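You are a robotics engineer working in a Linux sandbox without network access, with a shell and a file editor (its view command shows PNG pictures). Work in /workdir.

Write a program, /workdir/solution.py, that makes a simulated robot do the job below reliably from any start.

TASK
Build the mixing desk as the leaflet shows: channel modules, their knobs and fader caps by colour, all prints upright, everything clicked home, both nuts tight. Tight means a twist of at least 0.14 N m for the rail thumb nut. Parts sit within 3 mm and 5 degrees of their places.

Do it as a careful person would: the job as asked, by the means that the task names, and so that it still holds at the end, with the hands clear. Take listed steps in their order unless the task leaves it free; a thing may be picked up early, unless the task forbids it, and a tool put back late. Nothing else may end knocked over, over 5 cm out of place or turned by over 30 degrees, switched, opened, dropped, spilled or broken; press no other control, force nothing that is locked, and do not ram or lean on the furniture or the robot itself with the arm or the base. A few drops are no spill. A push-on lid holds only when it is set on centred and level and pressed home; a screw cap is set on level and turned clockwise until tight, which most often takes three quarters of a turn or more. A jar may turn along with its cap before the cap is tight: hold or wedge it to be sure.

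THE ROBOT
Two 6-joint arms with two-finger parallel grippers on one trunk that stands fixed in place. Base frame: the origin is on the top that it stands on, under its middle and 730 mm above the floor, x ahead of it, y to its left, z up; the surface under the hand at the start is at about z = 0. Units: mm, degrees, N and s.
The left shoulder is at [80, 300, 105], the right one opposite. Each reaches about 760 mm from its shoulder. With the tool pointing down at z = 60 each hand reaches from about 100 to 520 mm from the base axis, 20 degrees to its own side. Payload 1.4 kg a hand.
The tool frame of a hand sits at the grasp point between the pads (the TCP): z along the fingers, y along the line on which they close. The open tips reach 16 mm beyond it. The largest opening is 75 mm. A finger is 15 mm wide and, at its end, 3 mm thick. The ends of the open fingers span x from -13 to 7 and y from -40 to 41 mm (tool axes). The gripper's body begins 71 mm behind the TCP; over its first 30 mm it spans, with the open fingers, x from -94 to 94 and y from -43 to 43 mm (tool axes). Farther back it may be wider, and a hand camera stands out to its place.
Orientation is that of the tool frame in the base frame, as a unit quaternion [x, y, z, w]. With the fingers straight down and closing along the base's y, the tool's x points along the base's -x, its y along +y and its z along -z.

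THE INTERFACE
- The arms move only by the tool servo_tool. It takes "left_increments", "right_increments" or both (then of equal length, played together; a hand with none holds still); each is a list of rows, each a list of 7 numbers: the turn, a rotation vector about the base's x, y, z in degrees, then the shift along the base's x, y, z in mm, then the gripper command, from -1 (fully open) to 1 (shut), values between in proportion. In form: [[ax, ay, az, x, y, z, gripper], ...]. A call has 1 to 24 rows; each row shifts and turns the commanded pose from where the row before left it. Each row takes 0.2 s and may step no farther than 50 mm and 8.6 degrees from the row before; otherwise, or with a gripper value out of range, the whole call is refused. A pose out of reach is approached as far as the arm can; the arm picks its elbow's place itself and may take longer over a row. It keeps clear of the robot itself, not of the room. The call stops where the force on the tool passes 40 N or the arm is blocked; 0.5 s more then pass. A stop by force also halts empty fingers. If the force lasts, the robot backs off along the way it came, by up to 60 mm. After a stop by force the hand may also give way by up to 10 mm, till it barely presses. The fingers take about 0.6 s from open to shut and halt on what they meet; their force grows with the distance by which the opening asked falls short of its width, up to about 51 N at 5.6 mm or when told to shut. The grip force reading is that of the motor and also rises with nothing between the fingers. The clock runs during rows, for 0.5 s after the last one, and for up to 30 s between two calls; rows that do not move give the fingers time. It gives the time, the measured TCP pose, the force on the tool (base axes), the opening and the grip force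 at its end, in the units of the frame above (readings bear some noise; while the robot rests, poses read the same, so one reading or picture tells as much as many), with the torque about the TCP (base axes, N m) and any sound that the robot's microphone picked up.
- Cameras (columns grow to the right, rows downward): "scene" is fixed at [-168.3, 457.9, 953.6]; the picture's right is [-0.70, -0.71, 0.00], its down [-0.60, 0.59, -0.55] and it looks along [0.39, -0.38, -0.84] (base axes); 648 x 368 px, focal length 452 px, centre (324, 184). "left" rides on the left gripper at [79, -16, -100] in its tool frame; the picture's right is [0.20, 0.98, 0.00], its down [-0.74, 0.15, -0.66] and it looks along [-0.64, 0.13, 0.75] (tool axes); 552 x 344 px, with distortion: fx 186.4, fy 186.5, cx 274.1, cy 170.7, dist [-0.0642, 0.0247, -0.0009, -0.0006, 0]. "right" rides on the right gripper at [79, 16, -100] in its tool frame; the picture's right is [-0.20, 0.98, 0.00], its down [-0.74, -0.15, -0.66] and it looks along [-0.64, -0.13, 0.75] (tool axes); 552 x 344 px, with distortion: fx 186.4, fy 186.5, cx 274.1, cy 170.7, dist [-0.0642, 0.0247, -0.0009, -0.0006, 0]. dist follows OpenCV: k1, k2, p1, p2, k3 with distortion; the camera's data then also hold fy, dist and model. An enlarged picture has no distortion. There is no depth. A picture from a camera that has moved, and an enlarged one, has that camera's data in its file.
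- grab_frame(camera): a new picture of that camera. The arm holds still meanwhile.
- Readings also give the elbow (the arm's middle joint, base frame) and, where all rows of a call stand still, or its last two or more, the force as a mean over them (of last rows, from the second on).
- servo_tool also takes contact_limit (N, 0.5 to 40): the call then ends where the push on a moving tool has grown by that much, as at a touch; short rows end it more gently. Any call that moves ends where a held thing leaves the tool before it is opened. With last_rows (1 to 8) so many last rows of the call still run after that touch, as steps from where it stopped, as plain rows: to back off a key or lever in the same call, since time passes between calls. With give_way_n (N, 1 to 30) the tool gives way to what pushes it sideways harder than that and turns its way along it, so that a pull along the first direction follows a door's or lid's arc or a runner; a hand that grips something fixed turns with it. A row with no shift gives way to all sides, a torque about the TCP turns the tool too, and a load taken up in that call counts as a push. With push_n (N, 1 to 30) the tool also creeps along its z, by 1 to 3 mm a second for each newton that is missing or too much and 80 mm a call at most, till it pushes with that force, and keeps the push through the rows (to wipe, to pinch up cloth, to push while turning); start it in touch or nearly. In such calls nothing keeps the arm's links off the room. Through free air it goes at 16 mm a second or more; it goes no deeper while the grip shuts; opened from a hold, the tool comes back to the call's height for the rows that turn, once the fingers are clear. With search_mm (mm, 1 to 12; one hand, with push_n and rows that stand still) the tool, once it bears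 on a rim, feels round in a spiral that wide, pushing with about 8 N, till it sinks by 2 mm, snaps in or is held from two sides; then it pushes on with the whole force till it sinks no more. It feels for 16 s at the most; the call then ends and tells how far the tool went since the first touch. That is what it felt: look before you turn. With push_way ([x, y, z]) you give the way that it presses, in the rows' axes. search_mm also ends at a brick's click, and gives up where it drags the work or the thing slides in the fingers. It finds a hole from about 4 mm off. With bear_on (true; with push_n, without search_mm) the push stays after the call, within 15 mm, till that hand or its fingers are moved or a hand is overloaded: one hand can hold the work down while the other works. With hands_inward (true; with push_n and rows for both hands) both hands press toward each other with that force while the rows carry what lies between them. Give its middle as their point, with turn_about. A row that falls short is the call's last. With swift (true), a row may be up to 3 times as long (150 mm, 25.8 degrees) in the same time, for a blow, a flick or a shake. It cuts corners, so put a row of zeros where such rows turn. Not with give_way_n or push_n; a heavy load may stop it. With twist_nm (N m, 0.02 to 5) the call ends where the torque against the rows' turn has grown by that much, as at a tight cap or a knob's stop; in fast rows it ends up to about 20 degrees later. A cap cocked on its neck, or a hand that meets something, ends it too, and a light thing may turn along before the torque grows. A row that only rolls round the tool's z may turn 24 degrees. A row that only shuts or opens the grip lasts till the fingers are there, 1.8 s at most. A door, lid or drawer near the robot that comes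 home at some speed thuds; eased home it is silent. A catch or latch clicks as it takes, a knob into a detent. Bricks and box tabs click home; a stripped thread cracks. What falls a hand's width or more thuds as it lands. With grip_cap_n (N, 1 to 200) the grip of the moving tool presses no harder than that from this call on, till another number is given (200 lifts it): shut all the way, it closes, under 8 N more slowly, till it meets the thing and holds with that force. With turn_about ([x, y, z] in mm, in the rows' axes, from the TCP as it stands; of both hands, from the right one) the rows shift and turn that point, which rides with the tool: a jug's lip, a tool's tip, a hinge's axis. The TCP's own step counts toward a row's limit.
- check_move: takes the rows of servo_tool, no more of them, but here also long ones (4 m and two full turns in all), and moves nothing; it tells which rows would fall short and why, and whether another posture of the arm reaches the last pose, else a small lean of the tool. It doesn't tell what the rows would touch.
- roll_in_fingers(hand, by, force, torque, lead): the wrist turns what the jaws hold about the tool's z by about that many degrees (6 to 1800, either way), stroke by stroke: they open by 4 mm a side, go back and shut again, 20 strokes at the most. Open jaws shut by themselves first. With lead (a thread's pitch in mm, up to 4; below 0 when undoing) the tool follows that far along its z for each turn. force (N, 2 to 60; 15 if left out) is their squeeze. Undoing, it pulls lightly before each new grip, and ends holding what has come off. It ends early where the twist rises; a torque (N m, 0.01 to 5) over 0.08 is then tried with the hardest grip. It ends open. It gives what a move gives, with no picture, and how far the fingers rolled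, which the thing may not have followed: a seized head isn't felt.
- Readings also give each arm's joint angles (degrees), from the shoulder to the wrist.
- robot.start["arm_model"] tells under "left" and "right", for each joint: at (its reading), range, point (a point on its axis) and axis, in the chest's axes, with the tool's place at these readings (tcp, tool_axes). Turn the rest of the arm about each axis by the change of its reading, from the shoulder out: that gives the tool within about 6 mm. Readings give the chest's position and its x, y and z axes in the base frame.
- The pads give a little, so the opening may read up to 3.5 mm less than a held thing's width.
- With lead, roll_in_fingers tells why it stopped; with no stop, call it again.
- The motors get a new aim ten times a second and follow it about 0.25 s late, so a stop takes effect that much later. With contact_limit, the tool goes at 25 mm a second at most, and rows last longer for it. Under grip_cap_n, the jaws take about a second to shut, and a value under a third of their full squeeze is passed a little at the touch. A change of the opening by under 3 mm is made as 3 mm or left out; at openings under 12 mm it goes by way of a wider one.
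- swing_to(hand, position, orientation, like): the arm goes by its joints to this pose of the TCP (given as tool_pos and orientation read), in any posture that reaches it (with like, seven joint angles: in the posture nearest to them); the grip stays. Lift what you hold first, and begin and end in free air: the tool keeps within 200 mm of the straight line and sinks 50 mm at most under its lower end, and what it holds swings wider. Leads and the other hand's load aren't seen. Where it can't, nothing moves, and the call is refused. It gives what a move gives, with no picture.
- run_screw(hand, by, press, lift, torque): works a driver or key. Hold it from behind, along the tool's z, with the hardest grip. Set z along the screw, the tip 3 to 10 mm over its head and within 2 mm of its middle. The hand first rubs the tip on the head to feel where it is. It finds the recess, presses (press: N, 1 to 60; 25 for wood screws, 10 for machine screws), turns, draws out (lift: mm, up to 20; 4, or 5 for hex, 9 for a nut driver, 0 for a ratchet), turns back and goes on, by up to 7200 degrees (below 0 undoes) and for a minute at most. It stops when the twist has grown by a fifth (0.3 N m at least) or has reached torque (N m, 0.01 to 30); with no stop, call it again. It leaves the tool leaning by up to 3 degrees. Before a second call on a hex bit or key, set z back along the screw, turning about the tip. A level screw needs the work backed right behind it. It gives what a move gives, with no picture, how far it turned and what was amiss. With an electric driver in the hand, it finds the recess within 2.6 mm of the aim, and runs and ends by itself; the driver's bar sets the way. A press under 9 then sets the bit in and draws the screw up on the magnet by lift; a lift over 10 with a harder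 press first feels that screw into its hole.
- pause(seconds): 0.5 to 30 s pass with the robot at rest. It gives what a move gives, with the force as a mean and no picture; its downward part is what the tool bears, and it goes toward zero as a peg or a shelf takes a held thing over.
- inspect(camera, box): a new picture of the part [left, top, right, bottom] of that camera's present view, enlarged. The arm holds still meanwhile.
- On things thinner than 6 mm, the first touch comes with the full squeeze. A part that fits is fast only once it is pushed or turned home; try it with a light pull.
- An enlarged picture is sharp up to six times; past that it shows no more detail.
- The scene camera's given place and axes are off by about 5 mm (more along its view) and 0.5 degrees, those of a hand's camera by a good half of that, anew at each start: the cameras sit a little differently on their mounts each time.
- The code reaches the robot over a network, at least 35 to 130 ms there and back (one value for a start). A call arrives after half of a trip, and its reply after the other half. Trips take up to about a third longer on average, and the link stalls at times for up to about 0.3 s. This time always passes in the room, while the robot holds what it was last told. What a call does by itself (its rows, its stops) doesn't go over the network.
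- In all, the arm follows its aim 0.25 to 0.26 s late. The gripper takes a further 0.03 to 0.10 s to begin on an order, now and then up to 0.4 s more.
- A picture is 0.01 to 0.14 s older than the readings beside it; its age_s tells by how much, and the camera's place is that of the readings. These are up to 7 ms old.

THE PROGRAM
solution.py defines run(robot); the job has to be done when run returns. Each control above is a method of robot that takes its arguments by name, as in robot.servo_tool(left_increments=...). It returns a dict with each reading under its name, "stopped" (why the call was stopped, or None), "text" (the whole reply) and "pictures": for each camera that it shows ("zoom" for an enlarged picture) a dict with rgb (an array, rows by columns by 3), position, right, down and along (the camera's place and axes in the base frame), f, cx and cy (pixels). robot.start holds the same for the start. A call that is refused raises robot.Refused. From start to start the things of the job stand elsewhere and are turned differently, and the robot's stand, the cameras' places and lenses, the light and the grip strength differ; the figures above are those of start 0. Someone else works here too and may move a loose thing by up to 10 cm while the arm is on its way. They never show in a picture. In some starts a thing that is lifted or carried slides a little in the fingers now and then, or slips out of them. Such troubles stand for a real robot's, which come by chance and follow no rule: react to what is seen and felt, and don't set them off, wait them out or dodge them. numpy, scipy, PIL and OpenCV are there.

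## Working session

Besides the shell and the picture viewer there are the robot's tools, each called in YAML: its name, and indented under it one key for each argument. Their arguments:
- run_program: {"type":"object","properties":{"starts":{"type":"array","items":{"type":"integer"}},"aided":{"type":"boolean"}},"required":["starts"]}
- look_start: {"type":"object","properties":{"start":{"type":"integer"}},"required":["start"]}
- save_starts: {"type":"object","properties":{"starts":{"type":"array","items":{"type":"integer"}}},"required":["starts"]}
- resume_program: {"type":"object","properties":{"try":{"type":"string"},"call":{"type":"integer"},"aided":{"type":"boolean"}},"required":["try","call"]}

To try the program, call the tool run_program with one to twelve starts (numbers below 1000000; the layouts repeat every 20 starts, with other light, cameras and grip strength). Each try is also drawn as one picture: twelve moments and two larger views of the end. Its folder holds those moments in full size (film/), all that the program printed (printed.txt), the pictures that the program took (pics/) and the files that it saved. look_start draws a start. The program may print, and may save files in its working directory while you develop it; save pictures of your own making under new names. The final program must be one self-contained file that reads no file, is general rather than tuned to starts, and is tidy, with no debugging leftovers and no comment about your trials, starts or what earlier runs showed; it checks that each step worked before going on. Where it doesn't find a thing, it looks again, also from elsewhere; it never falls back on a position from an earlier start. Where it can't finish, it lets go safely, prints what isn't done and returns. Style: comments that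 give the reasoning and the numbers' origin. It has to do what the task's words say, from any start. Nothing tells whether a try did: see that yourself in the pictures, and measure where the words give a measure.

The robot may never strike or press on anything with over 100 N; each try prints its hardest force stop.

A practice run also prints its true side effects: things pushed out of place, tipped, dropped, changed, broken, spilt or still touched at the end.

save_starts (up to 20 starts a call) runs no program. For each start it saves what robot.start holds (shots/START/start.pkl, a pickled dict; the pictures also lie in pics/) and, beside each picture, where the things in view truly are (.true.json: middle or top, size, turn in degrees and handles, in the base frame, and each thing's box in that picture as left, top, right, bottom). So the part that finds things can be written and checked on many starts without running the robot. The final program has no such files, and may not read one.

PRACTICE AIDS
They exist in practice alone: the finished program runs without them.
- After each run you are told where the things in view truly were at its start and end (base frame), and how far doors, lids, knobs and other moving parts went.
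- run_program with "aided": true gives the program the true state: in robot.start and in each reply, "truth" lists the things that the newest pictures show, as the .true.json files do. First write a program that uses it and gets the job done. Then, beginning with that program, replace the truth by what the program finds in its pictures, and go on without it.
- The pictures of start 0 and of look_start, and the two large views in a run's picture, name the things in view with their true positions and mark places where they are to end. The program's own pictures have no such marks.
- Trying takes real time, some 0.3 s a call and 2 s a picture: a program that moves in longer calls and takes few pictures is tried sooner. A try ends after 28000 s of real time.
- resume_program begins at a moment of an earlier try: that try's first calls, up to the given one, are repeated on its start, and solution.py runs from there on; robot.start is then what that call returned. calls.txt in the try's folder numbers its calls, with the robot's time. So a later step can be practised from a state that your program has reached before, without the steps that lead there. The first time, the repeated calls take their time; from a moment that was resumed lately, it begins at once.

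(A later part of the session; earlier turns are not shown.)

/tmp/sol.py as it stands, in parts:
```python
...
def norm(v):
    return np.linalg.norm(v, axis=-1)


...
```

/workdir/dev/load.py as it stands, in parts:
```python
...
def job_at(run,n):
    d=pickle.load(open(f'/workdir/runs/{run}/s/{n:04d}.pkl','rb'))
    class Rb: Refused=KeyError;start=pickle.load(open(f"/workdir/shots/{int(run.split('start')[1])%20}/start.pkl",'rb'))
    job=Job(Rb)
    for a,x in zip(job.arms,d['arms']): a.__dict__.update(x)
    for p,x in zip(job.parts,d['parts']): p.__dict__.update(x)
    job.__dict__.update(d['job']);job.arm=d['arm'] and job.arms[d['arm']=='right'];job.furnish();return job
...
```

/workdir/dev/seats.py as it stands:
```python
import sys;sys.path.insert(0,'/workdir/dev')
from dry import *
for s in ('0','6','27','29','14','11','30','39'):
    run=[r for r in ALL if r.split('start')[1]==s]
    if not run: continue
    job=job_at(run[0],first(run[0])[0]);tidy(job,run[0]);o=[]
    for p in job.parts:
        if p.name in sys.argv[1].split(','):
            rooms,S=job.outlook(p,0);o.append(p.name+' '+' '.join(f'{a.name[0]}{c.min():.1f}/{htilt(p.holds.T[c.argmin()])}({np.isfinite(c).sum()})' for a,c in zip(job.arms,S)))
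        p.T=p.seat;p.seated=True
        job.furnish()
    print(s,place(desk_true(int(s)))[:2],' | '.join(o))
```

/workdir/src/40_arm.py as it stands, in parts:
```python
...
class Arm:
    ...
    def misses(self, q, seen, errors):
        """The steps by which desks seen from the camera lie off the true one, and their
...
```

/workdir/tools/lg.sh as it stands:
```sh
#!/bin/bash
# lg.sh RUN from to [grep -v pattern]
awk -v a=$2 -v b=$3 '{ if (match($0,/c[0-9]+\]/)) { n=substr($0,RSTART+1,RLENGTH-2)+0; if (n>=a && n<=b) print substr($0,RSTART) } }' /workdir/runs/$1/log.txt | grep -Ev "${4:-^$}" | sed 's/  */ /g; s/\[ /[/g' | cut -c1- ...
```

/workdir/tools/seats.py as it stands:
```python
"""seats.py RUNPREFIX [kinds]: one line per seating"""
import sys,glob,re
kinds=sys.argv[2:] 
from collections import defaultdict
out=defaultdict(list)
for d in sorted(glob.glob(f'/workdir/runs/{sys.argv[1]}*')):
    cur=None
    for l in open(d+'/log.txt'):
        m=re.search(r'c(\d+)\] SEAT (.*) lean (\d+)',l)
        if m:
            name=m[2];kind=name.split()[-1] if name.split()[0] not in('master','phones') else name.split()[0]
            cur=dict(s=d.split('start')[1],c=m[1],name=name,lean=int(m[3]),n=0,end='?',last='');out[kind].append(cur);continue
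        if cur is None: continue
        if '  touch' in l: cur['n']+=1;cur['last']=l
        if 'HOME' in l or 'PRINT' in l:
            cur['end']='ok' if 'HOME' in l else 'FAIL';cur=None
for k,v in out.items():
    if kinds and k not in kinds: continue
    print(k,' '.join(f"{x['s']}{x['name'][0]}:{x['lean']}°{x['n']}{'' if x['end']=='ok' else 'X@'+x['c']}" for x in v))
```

```bash
cd /workdir; python tools/seats.py 027; grep -H "CHECK" runs/027_start*/log.txt | grep -v "\[ *-\?0\. *-\?0\. *-\?0\. *-\?0\. *-\?0\. *-\?0\. *\]" | cut -c9-120; tools/lg.sh 027_start63 0 200 | head -40
```

```text
module 60r:1°2 60y:0°1 60g:0°1 60b:10°1 62r:10°1 62y:11°1 62g:20°1 62b:30°1 64r:1°1 64y:0°1 64g:10°1 64b:10°1 65r:1°1 65y:1°1 65g:0°1 65b:10°1 67r:1°1 67y:1°1 67g:0°2 67b:0°1 69r:0°3X@180 69r:1°1 69y:1°1 69g:0°1 69b:1°1 70r:10°1 70y:21°1 70g:1°2X@394 70g:0°1 70b:30°1 72r:1°1 72y:1°1 72g:1°1 72b:0°1 75r:1°1 75y:10°1 75g:20°1 75b:30°1 76r:0°1 76y:11°1 76g:20°1 76b:30°1 79r:1°1 79y:10°1 79g:10°1 79b:20°2X@200 79b:10°1
rail 60r:10°1 62r:20°1 63r:20°0X@837 63r:10°0X@875 63r:9°0X@908 63r:20°0X@944 64r:10°1 65r:10°1 67r:10°1 69r:1°1 70r:9°1 72r:2°1 75r:10°1 76r:10°1 79r:10°1
nut 60l:29°1 60r:20°1 62l:20°1 62r:10°1 64l:29°1 64r:20°1 65l:31°1 65r:8°1 67l:30°1 67r:20°1 69l:10°1 69r:19°1 70l:10°1 70r:9°1 72l:20°1 72r:12°2 75l:21°1 75r:10°1 76l:10°1 76r:9°1 79l:11°1 79r:0°1
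knob 60r:20°1 60y:49°1 60g:42°1 60b:10°1 62r:50°2 62y:10°1 62g:10°1 62b:0°1 64r:20°1 64y:20°1 64g:39°1 64b:10°1 65r:20°1 65y:20°1 65g:0°2 65b:2°1 67r:1°1 67y:19°1 67g:0°1 67b:10°1 69r:1°1 69y:10°1 69g:0°1 69b:0°1 70r:10°2 70y:1°1 70g:1°1 70b:1°1 72r:10°1 72y:20°1 72g:1°1 72b:10°1 75r:10°1 75y:10°1 75g:1°1 75b:0°1 76r:41°0X@585 76r:0°1 76y:10°1 76g:0°1 76b:1°1 79r:10°1 79y:1°2 79g:31°1 79b:50°1
cap 60r:2°1 60y:2°1 60g:1°1 60b:11°1 62r:2°1 62y:60°1 62g:11°1 62b:20°1 64r:12°1 64y:1°1 64g:10°1 64b:12°1 65r:0°1 65y:10°2 65g:2°1 65b:12°1 67r:1°1 67y:9°1 67g:1°1 67b:1°1 69r:1°1 69y:11°1 69g:2°1 69b:2°1 70r:3°2X@907 70r:2°1 70y:8°0X@1015 70y:11°1 70g:3°1 72r:29°1 72y:1°2 72g:1°1 72b:2°1 75r:0°2 75y:11°1 75g:9°1 75b:20°1 76r:1°1 76y:13°1 76g:14°0X@802 76g:21°1 76b:17°1 79r:2°1 79y:60°1 79g:1°1 79b:2°1
battery 60b:20°4 62b:30°3 63b:20°0X@973 63b:9°0X@1031 63b:7°0X@1069 63b:11°0X@1103 64b:10°4 65b:10°2X@983 65b:10°1 67b:30°3 69b:10°1 72b:30°3 76b:30°4 79b:10°1
meter 60m:10°1 62m:10°1 63m:0°0X@1134 63m:10°0X@1174 63m:10°0X@1209 63m:10°0X@1252 63m:10°0X@1286 64m:10°1 65m:10°1 67m:10°1 69m:30°1X@1004 69m:30°1X@1052 69m:30°1X@1109 69m:30°1X@1203 69m:30°1X@1256 72m:10°1 75m:0°1 76m:0°1 79m:0°1
master 60m:1°1 62m:1°1 63m:9°0X@1312 64m:8°1 65m:1°1 67m:1°1 69m:3°0X@1301 72m:1°2 75m:9°2 76m:2°1 79m:1°1
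phones 60p:0°1 62p:0°2 64p:1°1 65p:1°1 67p:0°1 72p:0°1 75p:1°1 76p:0°1 79p:1°1
aerial 60a:39°1 62a:30°1 64a:49°1X@1223 65a:40°1X@1200 67a:42°1 72a:40°1X@954 72a:50°1 75a:30°0X@1098 75a:50°2 76a:31°2X@1050 76a:60°1X@1142 79a:21°2
_start63/log.txt:[  603 c196] CHECK desk [ 0.   0.  -0.5 -3.1 -4.   0. ]
_start63/log.txt:[  782 c288] CHECK desk [ 0.   0.   0.1  9.  20.   0. ]
_start63/log.txt:[ 1017 c425] CHECK desk [  0.    0.    0.5  -6.3 -15.3   0. ]
_start63/log.txt:[ 1080 c459] CHECK desk [ 0.   0.  -0.8 -3.5 -5.4  0. ]
_start63/log.txt:[ 1098 c466] CHECK desk [ 0.   0.   0.3  6.2 74.1  0. ]
_start63/log.txt:[ 1179 c515] CHECK desk [   0.     0.     0.1   -2.6 -102.6    0. ]
_start63/log.txt:[ 1283 c582] CHECK desk [  0.    0.   -0.1   2.2 102.4   0. ]
_start63/log.txt:[ 1394 c652] CHECK desk [   0.     0.     0.    -1.8 -102.     0. ]
_start63/log.txt:[ 1464 c695] CHECK desk [ 0.   0.  -0.1 -2.2 29.3  0. ]
c47] SURVEY 20 red module [0. 0. 0.]
c50] study red fader cap 50 True [-110.1 191.1 -30.1] tilt 1.0 ev [65. 51. 40. 51.]
c51] study green fader cap 51 True [-65.3 251.3 -29.9] tilt 0.7 ev [65. 34. 39. 35.]
c53] study phones knob 53 True [-42.3 -206.6 -29.8] tilt 0.2 ev [71. 4.]
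c54] study left nut 54 True [22.4 -196.6 -29.1] tilt 0.2 ev [55. 16.]
c58] study rail 57 True [-238.6 -15.8 -38.1] tilt 0.3 ev [308. 212.]
c59] study rail 59 True [-238.7 -15.8 -38.2] tilt 0.7 ev [583. 232.]
c62] study red knob 62 True [-105.9 -237. -29.6] tilt 0.6 ev [73. 11.]
c63] study yellow knob 63 True [-164.7 -333.2 -27.4] tilt 0.8 ev [58. 9.]
c64] study green knob 64 True [-145.8 -186.8 -29.7] tilt 0.5 ev [64. 8.]
c65] study blue knob 65 True [-188.3 -277.1 -37.5] tilt 86.4 ev [48. 6.]
c66] study blue knob 66 True [-187.3 -276. -35.8] tilt 86.2 ev [85. 11.]
c74] study aerial 74 True [23.9 -320.7 17. ] tilt 0.4 ev [87. 31.]
c75] study battery 75 True [89.7 -277. -12.2] tilt 4.8 ev [212. 128. 129. 39.]
c83] study right nut 83 True [24.7 -259.3 -27. ] tilt 178.2 ev [51. 53.]
c84] study master knob 84 True [-23.2 -314.7 -27.9] tilt 2.6 ev [45. 10.]
c102] study yellow module 102 True [37.9 198.3 -15.3] tilt 0.4 ev [272. 160. 169. 127.]
c103] study yellow module 103 True [38.8 198.4 -16.1] tilt 0.5 ev [669. 317. 332. 220.]
c104] study yellow fader cap 104 True [-85.8 378.5 -30.3] tilt 0.6 ev [64. 42. 47. 41.]
c105] study blue fader cap 105 True [-145. 360.3 -30.2] tilt 0.8 ev [60. 31. 31. 32.]
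c111] study blue module 111 True [48.9 257. -15.2] tilt 0.2 ev [289. 184. 190. 160.]
c112] study blue module 112 True [53.2 258.3 -20.4] tilt 4.5 ev [595. 331. 357. 282.]
c118] study red module 118 True [33.1 303.8 -14.9] tilt 0.1 ev [343. 186. 165. 173.]
c119] study red module 119 True [33.3 304.1 -14.7] tilt 0.5 ev [687. 343. 312. 241.]
c119] study green module 118 True [15.1 402.9 -22.3] tilt 94.0 ev [194. 66. 83. 156.]
c120] study green module 120 True [15.4 403.3 -21.6] tilt 91.6 ev [386. 135. 168. 301.]
c173] study right nut 173 True [25.5 -261. -28.6] tilt 0.6 ev [104. 82.]
c175] study master knob 175 True [-21.9 -315.1 -27.7] tilt 0.4 ev [86. 5.]
c177] study aerial 177 True [25.1 -321.9 17.2] tilt 0.5 ev [166. 19.]
c179] study aerial 179 True [32.4 -321.8 15.2] tilt 2.5 ev [267. 30.]
c187] study meter 187 True [104.6 -208.9 -14.3] tilt 0.4 ev [284. 100. 100. 130.]
c188] snapshot 188 red module
c188] choose red module left cost 3.9 lean 1 w 34.6 hold [-24. -0. 27.] 0
c192] study red module 192 False [33.3 304.1 -14.7] tilt 0.5 ev [687. 343. 312. 241.]
c192] PRINT red module: it is no longer where it was
c196] CHECK desk [0. 0. -0.5 -3.1 -4. 0. ]
c197] snapshot 197 red module
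c197] SURVEY 1 red module [33.3 304.1 -14.7]
```

```bash
cd /workdir/dev; cat > calib.py <<'E'
from load import *
run=sys.argv[1];r1=lambda x:np.round(x,1)
job=job_at(run,int(sorted(os.listdir(f'/workdir/runs/{run}/s'))[0][:4]))
for a in job.arms:
    q,seen,wh=(np.array(c) for c in zip(*a.sightings));m,_=a.misses(q,seen,a.errors)
    print(a.name,r1(a.errors))
    for i in range(len(q)): print('  ',q[i].round(),r1(m[i]),r1(norm(wh[i]@m[i])))
E
python calib.py 027_start63;  python calib.py 026_start63 2>&1 | head -10
```

```text
left [-0.  -0.3 -0.3 -0.9  0.9 -1.6  0.   0.  -0.  -0.1 -0.1  0.3  0.7 -1.  -2.1 11.8 -2.2 -1.2 -0.4  0.8 -0.2  6.6  5.   8.2]
   [-64.  45.  41.  73. -26.  89.] [-1.6  0.1 -0.5  0.7 16.5  0.8] 33.0
   [ -24.   11.   96.   57.   27. -103.] [ 0.3  0.3 -0.2 -4.1 47.9 -2.3] 93.5
   [-19.  47.  39.  84.  33. -78.] [ 0.  -0.2 -0.1  1.7 -2.8  0. ] 6.5
   [-74. -23. 130.  48. -27. 106.] [ -0.6   0.5  -0.8  -9.2 -32.5  -2.4] 63.8
   [-41.   8.  86.  46.   9.  85.] [-1.3 -0.4 -0.7  2.  16.1 14.7] 37.4
   [ -59.   32.   43.   80.  -32. -107.] [-0.   0.1  0.1 -0.2  0.1  0.7] 1.4
   [ -50.   15.   81.   52.  -19. -109.] [-0.   0.2 -0.1 -0.7 -1.4 -2. ] 5.0
   [-36.  27.  67.  75.  29. -87.] [ 0.3  0.1 -0.2  1.6 -0.9 -3.3] 6.6
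right [-0.  -0.3 -0.5  2.3 -3.5  3.6  0.   0.   0.2  0.3  0.1 -0.1 -0.8 -0.2 -2.2 -0.7  0.5 -4.8 -0.2  0.4  0.4  0.9  0.8 -0.8]
   [ 15.  28.  65.  83. -20. 107.] [-0.   0.  -0.1 -0.4  0.1  0.1] 1.0
   [  50.  -12.  109.   48.    8. -104.] [-0.2  0.3  0.   1.  -0.7  0.4] 2.8
   [ 38.  46.  42.  75.  27. -73.] [ 0.1 -0.1  0.  -0.1  0.2 -0.7] 1.1
   [ 37.  -9. 103.  46.  12. 102.] [ 0.1  0.1 -0.  -0.2  0.3  0.1] 0.8
   [ 17.  -7. 109.  72. -34. 107.] [-0.1  0.2 -0.1 -0.2 -0.2  0. ] 1.1
   [44. 19. 68. 76. 17. 97.] [-0.  -0.1  0.   0.2 -0.2 -0.3] 0.9
   [ 56.  15.  88.  78.  34. -62.] [-0.1  0.1  0.  -0.3  0.2 -0.2] 1.0
   [ 27.  19.  71.  71. -31.  -3.] [ 0.1 -0.2  0.1  0.2  0.1  0.6] 2.0
left [-0.  -0.9 -0.4 -0.8 -0.3 -1.6  0.   0.3 -0.   0.1  0.1  0.1  0.4  0.3 -1.8  3.1  9.2 -3.9  0.3 -0.   0.  -0.6 -3.3 -2.4]
   [-64.  45.  40.  74. -26.  89.] [-0.   0.   0.   0.1  0.5  0.4] 1.3
   [-27.  16.  92.  68.  34. -84.] [-0.   0.1  0.1  0.2  0.1 -0.3] 1.0
   [ -50.   15.   81.   51.  -19. -109.] [-0.1  0.1 -0.1 -0.5 -0.5  0.1] 1.6
   [-41.  39.  37.  76.  12. -64.] [-0.  -0.1  0.   0.6  0.2 -0. ] 1.4
   [-49.   3.  96.  49.   8. 111.] [ 0.  -0.1 -0.2 -0.9 -0.7 -0.1] 2.4
   [-74.  23.  74.  72. -33. 107.] [ 0.  -0.  -0.  -0.2 -0.2  0.2] 0.7
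   [-52.  26.  56.  67.  -1. 107.] [ 0.  -0.  -0.  -0.3 -0.1 -0.1] 0.8
   [-52.  24.  78.  53. -15. 105.] [ 0.1 -0.2  0.3  1.5  0.9  0.1] 3.9
right [-0.  -0.6  0.1  2.  -3.4  3.5  0.   0.1  0.1  0.2  0.   0.1 -0.7 -0.1 -2.3 -1.1  1.4 -3.3 -0.2  0.3  0.3  1.3  1.1 -1.1]
```

```bash
cd /workdir; wc -l src/*.py; cat src/50_bench.py
```

```text
   222 src/10_geometry.py
   148 src/20_shapes.py
   267 src/30_vision.py
    74 src/35_room.py
   358 src/40_arm.py
   274 src/45_parts.py
   247 src/50_bench.py
   207 src/55_blobs.py
   200 src/60_planner.py
   417 src/70_job.py
  2414 total


# --------------------------------------------------------------------------
# The work place: finding the desk, calibrating against it, choosing views
# --------------------------------------------------------------------------

DESK, FURNITURE = desk_shape(), board_shape()
# The desk's dark grey top shows each camera's colour cast.
DESK_TOP, DESK_GREY = 10.0 * np.mgrid[-9:10, -13:14, :1].reshape(3, -1).T, (62, 65, 70)
# The leaflet on its easel, and the wall behind the board.
BACKDROP = Shape([Solid(rectangle((165.5, 344), (-184, 237), BOARD),
                        rectangle((307, 344), (-184, 237), 229)),
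                  box((344, 400), (-900, 900), (TABLE, 700))], pitch=2000)
# From an arm's foot: its plate and waist, and what it takes up when it is parked.
PEDESTAL = Shape([box((-36, 42), (-104, 104), (-115, -97)), drum((52, 52), (-115, 45), sides=12)],
                 pitch=400)
PARKED = Shape([box((-60, 340), (-60, 60), (-115, 380))], pitch=800)
PARKING = 70
# From the base frame: the mast between the arms.
MAST = Shape([drum((58, 58), (-10, 40), sides=12), drum((46, 46), (40, 90), sides=12),
              drum((32, 32), (90, 700), sides=12)], pitch=800)


def spot_desk(view, top):
    """A rough pose of the desk, whose top lies at about that height.

    The picture is laid flat and matched with the light marks on the desk. An
    uncalibrated camera is off by some degrees, so its lean is searched too.
    """
    cell, half = 2.5, 180
    bright = np.clip(view.rgb.max(-1), 0, 255).astype(np.uint8)
    marks = np.clip(bright - cv2.medianBlur(bright, 21).astype(np.float32), 0, 60)
    grid = cell * np.moveaxis(np.mgrid[-half:half, -half:half, :1][..., 0], 0, -1)
    ahead = view.eye + 200 * view.T[:3, 2]
    patterns = {}
    for yaw in range(-20, 21, 4):
        pattern = np.zeros((104, 124), np.float32)
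        for mark in (m for m in DESK.marks if m.light >= 0):
            ring = apply(turn(Z, yaw), mark.outline)[:, 1::-1] / cell + (62, 52)
            cv2.fillPoly(pattern, [np.rint(16 * ring).astype(np.int32)], 0.6 + 0.4 * mark.light,
                         shift=4)
        patterns[yaw] = cv2.GaussianBlur(pattern, (0, 0), 1.2)
    # Some grain keeps blank stretches from matching by chance.
    grain = np.random.default_rng(0).uniform(0, 8, grid.shape[:2]).astype(np.float32)
    guesses = []
    for pitch, roll, rise in itertools.product((-3.5, 0, 3.5), (-3.5, 0, 3.5), (-14, 0, 14)):
        plane = nudge(np.array([pitch, roll, 0, 0, 0, rise]), view.eye) @ at(ahead[:2], top)
        pixels = view.project(apply(plane, grid)).astype(np.float32)
        flat = cv2.GaussianBlur(cv2.remap(marks, pixels, None, cv2.INTER_LINEAR), (0, 0), 0.8)
        for yaw, pattern in patterns.items():
            _, match, _, (column, row) = cv2.minMaxLoc(
                cv2.matchTemplate(flat + grain, pattern, cv2.TM_CCOEFF_NORMED))
            guesses.append((match, plane @ at(grid[row + 52, column + 62]) @ turn(Z, yaw)))
    guesses.sort(key=lambda guess: -guess[0])
    fits = [fit([(DESK, T)], view, leeway(2, 6)) for _, T in guesses[:3]]
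    return fit([(DESK, max(fits, key=merit).T)], view, leeway(1.5, 4), np.zeros(3))


def good_desk(found):
    return found.score > 0.5 and found.length > 700


class Bench:
    """The two arms and all that is known to stand around them."""

    def __init__(self, robot, parts):
        self.arms = [Arm(robot, "left"), Arm(robot, "right")]
        self.parts, self.chance = parts, np.random.default_rng(1)
        self.fixtures, self.floor = [], None
        # The desk stands loose on its board; all is placed from where it stood at first.
        self.desk = HERE

    def in_reach(self, points):
        """Which places of the table a hand can get at."""
        feet = np.array([place(arm.stand)[:2] for arm in self.arms])
        near = norm(points[..., None, :2] - feet).min(-1) < 640
        return near & (points[..., 0] > feet[:, 0].mean() - 80) & (points[..., 0] < 315)

    def other(self, arm):
        return self.arms[arm is self.arms[0]]

    def furnish(self):
        feet = [arm.base(arm.errors) for arm in self.arms]
        mast = at((place(feet[0]) - place(feet[1])) / 2) @ feet[1]
        mast[:3, :3] = self.arms[0].stand[:3, :3]
        self.fixtures = [(DESK, self.desk), (FURNITURE, HERE), (BACKDROP, HERE),
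                         (MAST, mast @ at(-60, 0, -105)), *((PEDESTAL, F) for F in feet)]
        self.floor = Room(self.fixtures + [(p.shape, p.T) for p in self.parts if p.seated])

    def placed(self, but=None):
        return [(p.shape, p.T) for p in self.parts if p.T is not None and p is not but]

    def things(self, but=None):
        return self.fixtures + self.placed(but)

    def room(self, arm, but=None):
        """What an arm has to keep clear of while the other is parked."""
        other = self.other(arm)
        parked = other.base(other.errors) @ turn(Z, PARKING * other.sign)
        # Till it has been seen, a tall part is taken to stand in its holder.
        unseen = [(p.shape, p.holder) for p in self.parts if p.T is None and p.holder is not None]
        return Room([*self.placed(but), *unseen, (PARKED, parked)], self.floor)

    def parking(self, arm):
        return np.r_[PARKING * arm.sign, TUCKED[1:]]

    def parked(self, arm):
        return abs(arm.q - self.parking(arm)).max() < 3

    def park(self, arm):
        if not self.parked(arm):
            arm.travel(self.room(arm), self.parking(arm))

    def go(self, arm, goal, but=None):
        self.park(self.other(arm))
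        arm.travel(self.room(arm, but), goal)

    def attempt(self, arm, goal):
        """Go to a lookout, if a way can be found; there are always others to choose."""
        with contextlib.suppress(Setback):
            self.go(arm, goal)
            return True

    def viewpoint(self, arm, point, wish, distance, but=None):
        """The cheapest lookout that shows a point from about that far, and its cost.

        wish gives a further cost for joint angles and the places of the camera.
        """
        q = lookouts()
        C = arm.camera(q)
        local = apply(inv(C), point)
        slope = abs(local[:, :2] / np.maximum(local[:, 2:], 1) - (0, -0.1)) / (1.0, 0.6)
        steep = angle_between(place(C) - point, Z)
        cost = (slope.max(1) ** 2 + (steep / 35) ** 2 + ((norm(local) - distance) / 70) ** 2
                + abs(q - arm.q).max(1) / 150 + wish(q, place(C)) + 99 * (slope.max(1) > 1))
        best = np.argsort(cost)[:300]
        room, hand = self.room(arm, but), hand_balls(round(arm.span), arm.sign)
        above = np.r_[point[:2], max(point[2], room.height_at(point)) + 3]
        hidden = hand_shape(round(arm.span)).hides(
            apply(arm.mount, local[best]), place(arm.mount), 10)
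        fine = ~hidden & room.shows(above, place(C[best]))
        fine &= arm.clearance(room, q[best], hand) > 30
        return (cost[best][fine][0], q[best][fine][0]) if fine.any() else (np.inf, None)

    def visit(self, point, wish, distance, but=None):
        """Bring the better placed camera to look at a point; returns its arm, if any."""
        offers = []
        for arm in self.arms:
            cost, q = self.viewpoint(arm, point, wish, distance, but)
            offers.append((cost + 0.5 * self.parked(arm), q, arm))
        for _, q, arm in sorted(offers, key=lambda offer: offer[0]):
            if q is not None and self.attempt(arm, q):
                return arm

    def sweep(self, centre, size, margin):
        """Wide views that between them show a rectangle of the table, then a margin round it."""
        def outside(points):
            return norm(np.maximum(abs(points - centre)[:, :2] - np.divide(size, 2), 0))

        def whim(q, eyes):
            return self.chance.uniform(0, 1, len(q))

        cells = np.mgrid[-500:340:30, -890:900:30, :1].reshape(3, -1).T.astype(float)
        cells[:, 2] = self.floor.height_at(cells) + 8
        cells = cells[self.in_reach(cells) & (self.floor.gaps(cells, np.zeros(1)) > 15)
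                      & (cells[:, 2] < 10) & (outside(cells) < margin)]
        focus = place(min(self.arms, key=self.parked).tool)
        while len(cells):
            first = np.argmin(outside(cells) + 0.3 * norm(cells - focus))
            focus = cells[norm(cells - cells[first]) < 160].mean(0)
            arm = self.visit(focus, whim, 260)
            done = norm(cells - cells[first]) < 35
            if arm:
                view = arm.look(self.things())
                done |= view.shows_well(cells)
                yield arm, view
            cells = cells[~done]

    def find_desk(self):
        """Swing the drawn-in arms about until one sees the desk; from then on all is placed
        from it. Nothing is known yet of what stands where, so the hands go up first."""
        for arm in self.arms:
            arm.follow([arm.aim - 8 * SHOULDER, np.r_[arm.aim[0], TUCKED[1:]]])
        for waist, arm in itertools.product((-35, 0, -60, 30), self.arms):
            arm.follow([np.r_[waist * arm.sign, TUCKED[1:]]])
            desk = spot_desk(arm.look([]), -TABLE)
            arm.follow([self.parking(arm)])
            if good_desk(desk):
                yaw = rotvec(desk.T)[2]
                for each in self.arms:
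                    each.stand = inv(at(place(desk.T)[:2], -TABLE) @ turn(Z, yaw)) @ each.foot
                return self.furnish()
        raise Setback("the desk is not to be seen")

    def calibrate(self, arm):
        """Look at the desk in postures that differ as much as they can."""
        def novelty(q, eyes):
            apart = [norm((q - known) / (40, 25, 25, 25, 20, 60)) for known, *_ in arm.sightings]
            return self.chance.uniform(0, 1, len(q)) - 1.5 * np.min(apart or [0], 0)

        greys = []
        for _ in range(16):
            _, q = self.viewpoint(arm, np.zeros(3), novelty, 260)
            if q is None or not self.attempt(arm, q):
                continue
            view = arm.look(self.placed(), np.zeros(3), 150)
            desk = (fit([(DESK, HERE)], view, arm.spread(), np.zeros(3)) if arm.sightings
                    else spot_desk(view, 0))
            if arm.sightings and not good_desk(desk):
                desk = spot_desk(view, 0)
            if good_desk(desk):
                # Once more from close by, so that the first guess does not pull on it.
                arm.learn(view, fit([(DESK, desk.T)], view, leeway(1, 3), np.zeros(3), False))
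                greys.append(np.median(view.paint(apply(desk.T, DESK_TOP)), 0))
            if len(arm.sightings) >= 8:
                tint = np.median(unit(np.array(greys) / DESK_GREY), 0)
                arm.cast = tint / tint.mean()
                return self.furnish()
        raise Setback(f"the {arm.name} arm could not be calibrated")

    def fit_desk(self, view, spread, guess=HERE):
        """Fit the desk with the parts whose cards have clicked into it. The pose returned is
        the move by which they seem to lie off their places."""
        items = [(DESK, self.desk), *((p.shape, p.seat) for p in self.parts if p.done and p.carded)]
        found = fit([(shape, guess @ T) for shape, T in items], view, spread, np.zeros(3))
        return found._replace(T=found.T @ inv(self.desk))

    def check_desk(self):
        """See whether the desk has been shifted, by up to 12 cm, and take its seats along."""
        middle = place(self.desk)
        arm = self.visit(middle, lambda q, eyes: 0, 260)
        if not arm:
            return
        view = arm.look([], middle, 200)
        shifts = sorted(24.0 * np.mgrid[-5:6, -5:6, :1].reshape(3, -1).T, key=norm)
        fits = (self.fit_desk(view, leeway((0.5, 0.5, 5), (10, 10, 2)), at(s)) for s in shifts)
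        found = next(filter(good_desk, fits), None)
        if found is None:
            return
        step = step_of(self.fit_desk(view, leeway(1, 4), found.T).T, middle) * (0, 0, 1, 1, 1, 0)
        # Anything less may as well be the calibration's error.
        if norm(step[3:]) > 2.5 or abs(step[2]) > 0.7:
            move = nudge(step, middle)
            self.desk = move @ self.desk
            for part in self.parts:
                part.seat, part.T = move @ part.seat, move @ part.T if part.seated else part.T
            self.furnish()
```

```bash
cd /workdir; cat src/70_job.py
```

```text
# --------------------------------------------------------------------------
# Picking, fitting and putting down
# --------------------------------------------------------------------------

# How far a part may sit off its expected place in the fingers (tool axes): as it is
# taken, and once that has been seen.
SNUG, FIRM = leeway((1, 2, 1), (1, 0.8, 1)), leeway(0.3, 0.15)
# The joints' friction shows as up to 5 N, so TOUCH is a sure sign of contact. PROBE
# gets a part past the chamfer of its hole. PULL is well short of the desk's weight.
TOUCH, PROBE, PULL = 6.5, 12.0, 12.0
# A part is lined up this far above its seat's rim.
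HOVER = 3.0
# How often a part is set on before it is put down and taken anew.
TRIES = 8
# The twist (N m) to give a nut. The job asks for 0.14, friction adds up to 0.1 to the
# reading, and the fingers would slip at 0.5. It grows by 0.04 in a step of a stroke.
WRENCH, STROKE_STEP = 0.3, 12
# How often a part is taken up before the job is given up.
GOES = 12


def likeliest(misses):
    """How far off its place in the pictures a hole most likely is, given where it is not.

    The pictures err by about 0.8 mm, and a hole catches what comes within 1.2 mm.
    """
    holes = 0.8 * CHANCE[:, :2]

    def caught(points):
        return np.exp(-(norm(holes[:, None] - points) / 1.2) ** 2)

    odds = np.prod(1 - 0.9 * caught(np.reshape(misses, (-1, 2))), axis=1)
    return holes[(odds @ caught(holes)).argmax()]


class Job(Planner):
    """Builds the desk. While a part is held, self.arm is the arm that holds it."""

    def __init__(self, robot):
        super().__init__(robot, kit())
        self.refused = robot.Refused
        self.width = self.held = self.doubt = self.clicks = self.lifted = None

    def pick(self, part, whim):
        """Look at the part from just above, since it may have been moved, and take it."""
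        for _ in range(3):
            (_, arm, tool, width, direct), before = self.choose(part, whim), part.T
            arm.span = open_for(width)
            self.go(arm, arm.joints(backed(tool, way_out(part, inv(before) @ tool))))
            if not self.inspect(arm, part):
                raise Setback("it is no longer where it was")
            step = step_of(part.T @ inv(before), part.middle)
            if norm(step[:3]) < 6 and norm(step[3:]) < 9:
                break
        else:
            raise Setback("its place stays unclear")
        tool = part.T @ inv(before) @ tool
        self.reach(arm, tool, way_out(part, inv(part.T) @ tool))
        # The fingers will push the part to their middle.
        taken = inv(arm.tool) @ part.T
        self.held = at(0, place(inv(tool) @ part.T)[1] - place(taken)[1], 0) @ taken
        self.arm, self.width, self.doubt, self.clicks = arm, width, SNUG ** 2, arm.clicks
        self.lifted = False
        arm.grip(0)
        self.check_grip()
        self.lifted = True
        arm.lower(-part.lift)
        self.look_at_load(part)
        return direct

    def reach(self, arm, tool, distance):
        """Come in along the fingers, lined up before their tips pass the part."""
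        arm.settle(backed(tool, distance - 3), 2.0)
        arm.glide(tool)
        arm.settle(tool, 1.2)

    def check_grip(self):
        # The pads give, so that the opening reads up to 3.5 mm less than the width.
        if not -4 < self.arm.opening - self.width < 2.5:
            raise Setback("it is not between the fingers as it should be")

    def fit_load(self, part, view):
        """Fits of the held part: about where it was in the fingers, and as if it had slid.

        A picture cannot tell a slide along its line of sight from a small part's blur,
        so slides are taken to go mostly downwards, and to stay between the pads.
        """
        self.check_grip()
        tool, aside = self.arm.tool, part.shape.radius / 10
        axes, down = np.kron(np.eye(2), tool[:3, :3]), np.r_[0, 0, 0, tool[2, :3] * (4, 0, 4)]
        sliding = leeway((2, 10, 2), (aside, 0.8, aside)) ** 2 + np.outer(down, down)
        fits = [fit([(part.shape, tool @ self.held)], view, axes @ np.linalg.cholesky(doubt))
                for doubt in (self.doubt + FIRM ** 2, sliding)]
        return [found._replace(T=inv(tool) @ found.T, covariance=axes.T @ found.covariance @ axes)
                for found in fits]

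    def look_at_load(self, part):
        """See from close by how the part sits in the fingers."""
        arm = self.arm
        view = arm.look(self.things(but=part), apply(arm.tool @ self.held, part.shape.centre),
                        part.shape.radius + 15)
        firm, slid = self.fit_load(part, view)
        found = slid if slid.score > firm.score + 0.1 and merit(slid) > merit(firm) else firm
        if found.score < part.least_score - 0.15:
            raise Setback("it is not to be seen between the fingers")
        self.held, self.doubt = found.T, found.covariance
        arm.load = balls(apply(self.held, part.skin[::3]), 2)

    def look_at_desk(self, arm, view, loose):
        """Fit the desk. Where hardly any of it is in view, the calibration has to do."""
        view.blockers += [(p.shape, p.T) for p in self.parts
                          if p.T is not None and p is not loose and not (p.done and p.carded)]
        near, far = (self.fit_desk(view, spread) for spread in (arm.spread(), leeway(1.5, 5)))
        desk = far if far.score > max(near.score + 0.05, 0.6) else near
        if desk.score > 0.45:
            return desk
        if desk.length > 150:
            raise Setback("the desk is not where it was")
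        return desk._replace(T=HERE, information=np.zeros((6, 6)))

    def locate(self, part):
        """Where the held part is on the desk. The picture that shows the desk is too coarse
        for a knob or cap over its own colour, so it is only asked whether the part has slid."""
        arm = self.arm
        view = arm.look([], apply(arm.tool @ self.held, part.shape.centre), 75)
        firm, slid = self.fit_load(part, view)
        if firm.score < max(slid.score - 0.08, part.least_score - 0.15):
            self.look_at_load(part)
        view.blockers.append((part.shape, arm.tool @ self.held))
        arm.anchor(view, self.look_at_desk(arm, view, part))
        return arm.tool @ self.held

    def set_on(self, part, seat):
        """Line the part up above a seat by pictures, then move it just past the rim.

        Each move errs by about 0.6 mm and the seats forgive about 1.4 mm, so
        there is no use in lining up more finely than to a millimetre.
        """
        above = at(0, 0, part.entry + HOVER) @ seat
        for round_ in range(8):
            T = self.locate(part)
            off = apply(T, part.feet) - apply(above, part.feet)
            if (norm(off[:, :2]).max() < 0.9 + 0.05 * round_ and abs(off[:, 2]).max() < 2
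                    and angle_between(T[:3, 2], Z) < 1.5):
                break
            self.arm.glide(above @ inv(self.held), gain=0.9)
        self.arm.glide(at(0, 0, -HOVER - 2) @ above @ inv(self.held), gain=0.9)

    @property
    def clicked(self):
        return self.arm.clicks > self.clicks

    def touch(self, limit=TOUCH):
        """Go down in short steps till the part pushes back."""
        for _ in range(50):
            if self.clicked or self.arm.force[2] > limit:
                break
            self.arm.lower(min(1.5 + (limit - self.arm.force[2]) / 4, 5))

    def press(self, part, limit):
        """Press straight down over its feet, harder step by step, till it clicks."""
        for _ in range(12):
            if self.clicked or self.arm.force[2] > limit - 1.5:
                break
            force = min(max(self.arm.force[2], TOUCH) + 6, limit + 2)
            self.arm.bear(force, apply(self.held, part.feet).mean(0))

    def draw_out(self, by):
        """Lift the part off or out of its seat, without pulling the desk along."""
        arm, goal = self.arm, at(0, 0, by) @ self.arm.tool
        arm.relax()
        for _ in range(int(by / 3) + 3):
            left = place(goal)[2] - place(arm.tool)[2]
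            if left < 1.5:
                break
            arm.lower(-min(left, 6))
            if arm.force[2] < -PULL:
                arm.relax()
                raise Setback("it is stuck")

    def touched(self, part, height):
        """The part rests on a rim of known height. That tells its distance from the camera,
        which the pictures leave in doubt."""
        tool = self.arm.tool
        step, self.doubt = heighten(self.doubt + FIRM ** 2, tool[2, :3],
                                    height - place(tool @ self.held)[2], 0.6)
        self.held = nudge(step, apply(self.held, part.shape.centre)) @ self.held

    def insert(self, part, seat):
        """Feel the part into its seat; a push fit is then pushed on till it clicks."""
        rim, misses, jams = place(seat)[2] + part.entry, [], 0
        while len(misses) < TRIES and jams < 2:
            self.set_on(part, at(likeliest(misses), 0) @ seat)
            self.touch()
            self.press(part, min(PROBE, part.push))
            if self.clicked:
                return
            T = self.locate(part)
            misses.append((place(T) - place(seat))[:2])
            if place(T)[2] < rim - 2.5:
                self.press(part, part.push)
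                if self.clicked or not part.push:
                    return
                jams += 1
            else:
                self.touched(part, rim)
            self.draw_out(rim + HOVER + 2 - place(self.arm.tool @ self.held)[2])
        raise Setback("it does not go in")

    def let_go(self, part):
        """Open and draw back along the fingers."""
        arm, part.T = self.arm, self.arm.tool @ self.held
        self.arm, arm.load = None, arm.load[:0]
        arm.grip(open_for(self.width))
        arm.glide(backed(arm.tool, way_out(part, inv(self.held))))

    def find_on_desk(self, arm, part):
        """Fit a part that should be in its seat, against the desk in the same picture."""
        view = arm.look([], part.middle, 75)
        robot = list(view.blockers)
        view.blockers.append((part.shape, part.T))
        desk = self.look_at_desk(arm, view, part)
        view.blockers = robot + [(shape, desk.T @ T) for shape, T in self.things(but=part)]
        found = fit([(part.shape, desk.T @ part.T)], view, leeway(2, 1.5))
        arm.learn(view, desk)
        arm.anchor(view, desk)
        return found._replace(T=inv(desk.T) @ found.T)

    def near_seat(self, arm, part, rise=0):
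        """Whether a picture shows it in its seat, or up to a rise above, as well as the job asks."""
        found = self.find_on_desk(arm, part)
        off = apply(found.T, part.shape.centre) - apply(part.seat, part.shape.centre)
        return (found.score > part.least_score - 0.15 and norm(off[:2]) < 2.5
                and -3 < off[2] < 2 + rise and angle_between(found.T[:3, 2], Z) < 5)

    def seat(self, part, tool):
        arm, seat = self.arm, part.seat @ inv(part.goal) @ tool @ self.held
        self.go(arm, arm.joints(at(0, 0, part.lift - 3) @ tool), but=part)
        try:
            self.insert(part, seat)
        finally:
            # Only the click tells that a push fit is home; no picture is fine enough.
            part.seated = part.done = bool(part.push) and self.clicked
        arm.relax()
        self.let_go(part)
        part.T = at(0, 0, part.thread) @ seat
        if not (self.near_seat(arm, part, part.thread) or part.done):
            raise Setback("it does not sit in its seat")
        part.seated, part.done = True, not part.thread

    def put_down(self, part, tool):
        arm = self.arm
        self.go(arm, arm.joints(at(0, 0, part.lift) @ tool), but=part)
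        arm.glide(at(0, 0, 2) @ tool)
        self.touch(TOUCH - 2)
        arm.relax()
        arm.lower(-1)
        self.let_go(part)
        part.forget()
        part.layovers += 1

    def carry(self, part, direct, whim=0):
        """Take the held part to its seat, or to a place where it can be held better."""
        arm, hold = self.arm, inv(self.held)
        cost, tools = self.seating(arm, self.room(arm, but=part), part,
                                   Holds(hold[None], np.array([self.width]), None))
        if not (direct and np.isfinite(cost[0])):
            detour = self.layover(arm, part, hold, self.width, *self.outlook(part, 0))
            if detour.cost < cost[0] + whim:
                return self.put_down(part, detour.tool)
        if not np.isfinite(cost[0] + whim):
            raise Setback("there is no place to take it to")
        self.seat(part, tools[0])

    # The nuts

    def stroke(self, part):
        """The arm and the tool's poses for the longest easy clockwise turn of a nut."""
        holds = part.holds.T[part.holds.cost == 0]
        # Held at this height, the pads are on the knurl all the way down the thread.
        tools = at(0, 0, 2.5) @ part.seat @ turn(Z, np.arange(0, -360, -STROKE_STEP)) @ holds[:, None]
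        offers = []
        for arm in self.arms:
            cost = self.posture_cost(arm, tools)
            able = np.isfinite(cost)
            cost[able] += self.crowding(arm, self.room(arm, but=part), tools[able],
                                        np.full(able.sum(), part.holds.width[0]))
            way_in = self.posture_cost(arm, backed(tools, BACK))
            for hold, first in np.argwhere(np.isfinite(way_in)):
                run = np.roll(np.arange(cost.shape[1]), -first)
                run = run[:np.argmin(np.r_[cost[hold, run] < 4, False])]
                if len(run) > 3:
                    offers.append((len(run) - 2 * cost[hold, run].mean(), arm, tools[hold, run]))
        if not offers:
            raise Setback("no hand can turn it")
        return max(offers, key=lambda offer: offer[0])[1:]

    def wind(self, arm, path):
        """Turn through joint angles; from where the twist rises go on in short steps, reading
        it at rest. Returns whether it has reached WRENCH."""
        with contextlib.suppress(Setback):
            arm.play(path, swift=True, twist_nm=0.15)
        left = path[np.argmin(norm(path - arm.q)) + 1:]
        for q in left:
            if arm.torque[2] > WRENCH or norm(arm.force) > 20:
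                break
            arm.play([q], rest=3, swift=True)
        return arm.torque[2] > WRENCH

    def tighten(self, part):
        """Run a nut down its thread stroke by stroke, till it is tight on the rail."""
        arm, tools = self.stroke(part)
        opening = open_for(part.holds.width[0])
        arm.span = opening
        self.go(arm, arm.joints(backed(tools[0], BACK)))
        if not self.near_seat(arm, part, part.thread):
            part.seated = False
            raise Setback("it is not on its stud")
        self.reach(arm, tools[0], BACK)
        # Sinking by more than the pitch gives a light push, so that the thread takes.
        sunk = tools.copy()
        sunk[:, 2, 3] -= np.linspace(1, 2.5, len(tools))
        forth, back = arm.joints(sunk), arm.joints(tools[::-1])
        tight = False
        # The thread is some seven turns long.
        for _ in range(10 * 360 // (STROKE_STEP * (len(tools) - 1))):
            arm.grip(0)
            tight = arm.opening > 15 and self.wind(arm, forth)
            arm.grip(opening)
            arm.play(back[np.argmin(norm(back - arm.q)):], swift=True)
            if tight:
                break
        arm.glide(backed(tools[0], BACK))
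        part.T = part.seat if tight else part.T
        part.done = tight and self.near_seat(arm, part)
        if not part.done:
            raise Setback("it does not come tight on the rail")

    # The whole job

    def recover(self, part):
        """After a setback: get rid of what is held without dropping it, draw back, and look
        whether the desk is still in its place."""
        arm = self.arm
        if arm and arm.opening > 4 and self.lifted and not part.seated:
            with contextlib.suppress(Setback):
                self.draw_out(place(part.goal)[2] + part.lift - place(arm.tool @ self.held)[2])
                self.carry(part, False, np.inf)
        stranded = bool(self.arm and arm.opening > 4 and not part.seated)
        with contextlib.suppress(Setback):
            if stranded:
                self.touch(TOUCH - 2)
        with contextlib.suppress(Setback):
            if self.arm:
                arm.relax()
                self.let_go(part)
            for arm in self.arms:
                if not self.parked(arm) and place(arm.tool)[2] < 60:
                    arm.grip(max(arm.span, arm.opening + 6))
                    arm.glide(backed(arm.tool, 20))
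        if stranded:
            part.suppose(part.T)
        elif not part.seated:
            part.forget()
        self.check_desk()

    def fit_part(self, part, whim):
        """One go at a part."""
        if not part.seated:
            self.find(part)
            if whim:
                # What seems to be in the way may have been moved, or misread.
                for near in [p for p in self.parts if p.T is not None and not p.seated
                             and norm(p.middle - part.middle) < 80]:
                    self.confirm(near, 1)
                self.find(part)
            self.carry(part, self.pick(part, whim))
        if part.seated and not part.done:
            self.tighten(part)

    def build(self):
        self.find_desk()
        for arm in self.arms:
            self.calibrate(arm)
        self.survey(self.parts, np.zeros(3), (300, 600), SEARCHES[:2])
        self.assemble()

    def assemble(self):
        for part in self.parts:
            setbacks = 0
            for _ in range(GOES):
                if part.done:
                    break
                try:
                    self.fit_part(part, 0.7 * max(setbacks - 1, 0))
                except (Setback, self.refused) as why:
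                    print(f"{part.name}: {why}")
                    setbacks += 1
                    self.recover(part)
            if not part.done:
                raise Setback(f"the {part.name} could not be fitted")
            self.furnish()


def run(robot):
    job = Job(robot)
    try:
        job.build()
    except Setback as why:
        print(f"Giving up: {why}")
    for arm in job.arms:
        with contextlib.suppress(Setback):
            job.park(arm)
    left = [part.name for part in job.parts if not part.done]
    print(f"Not done: {', '.join(left)}" if left else "The desk is built.")
```

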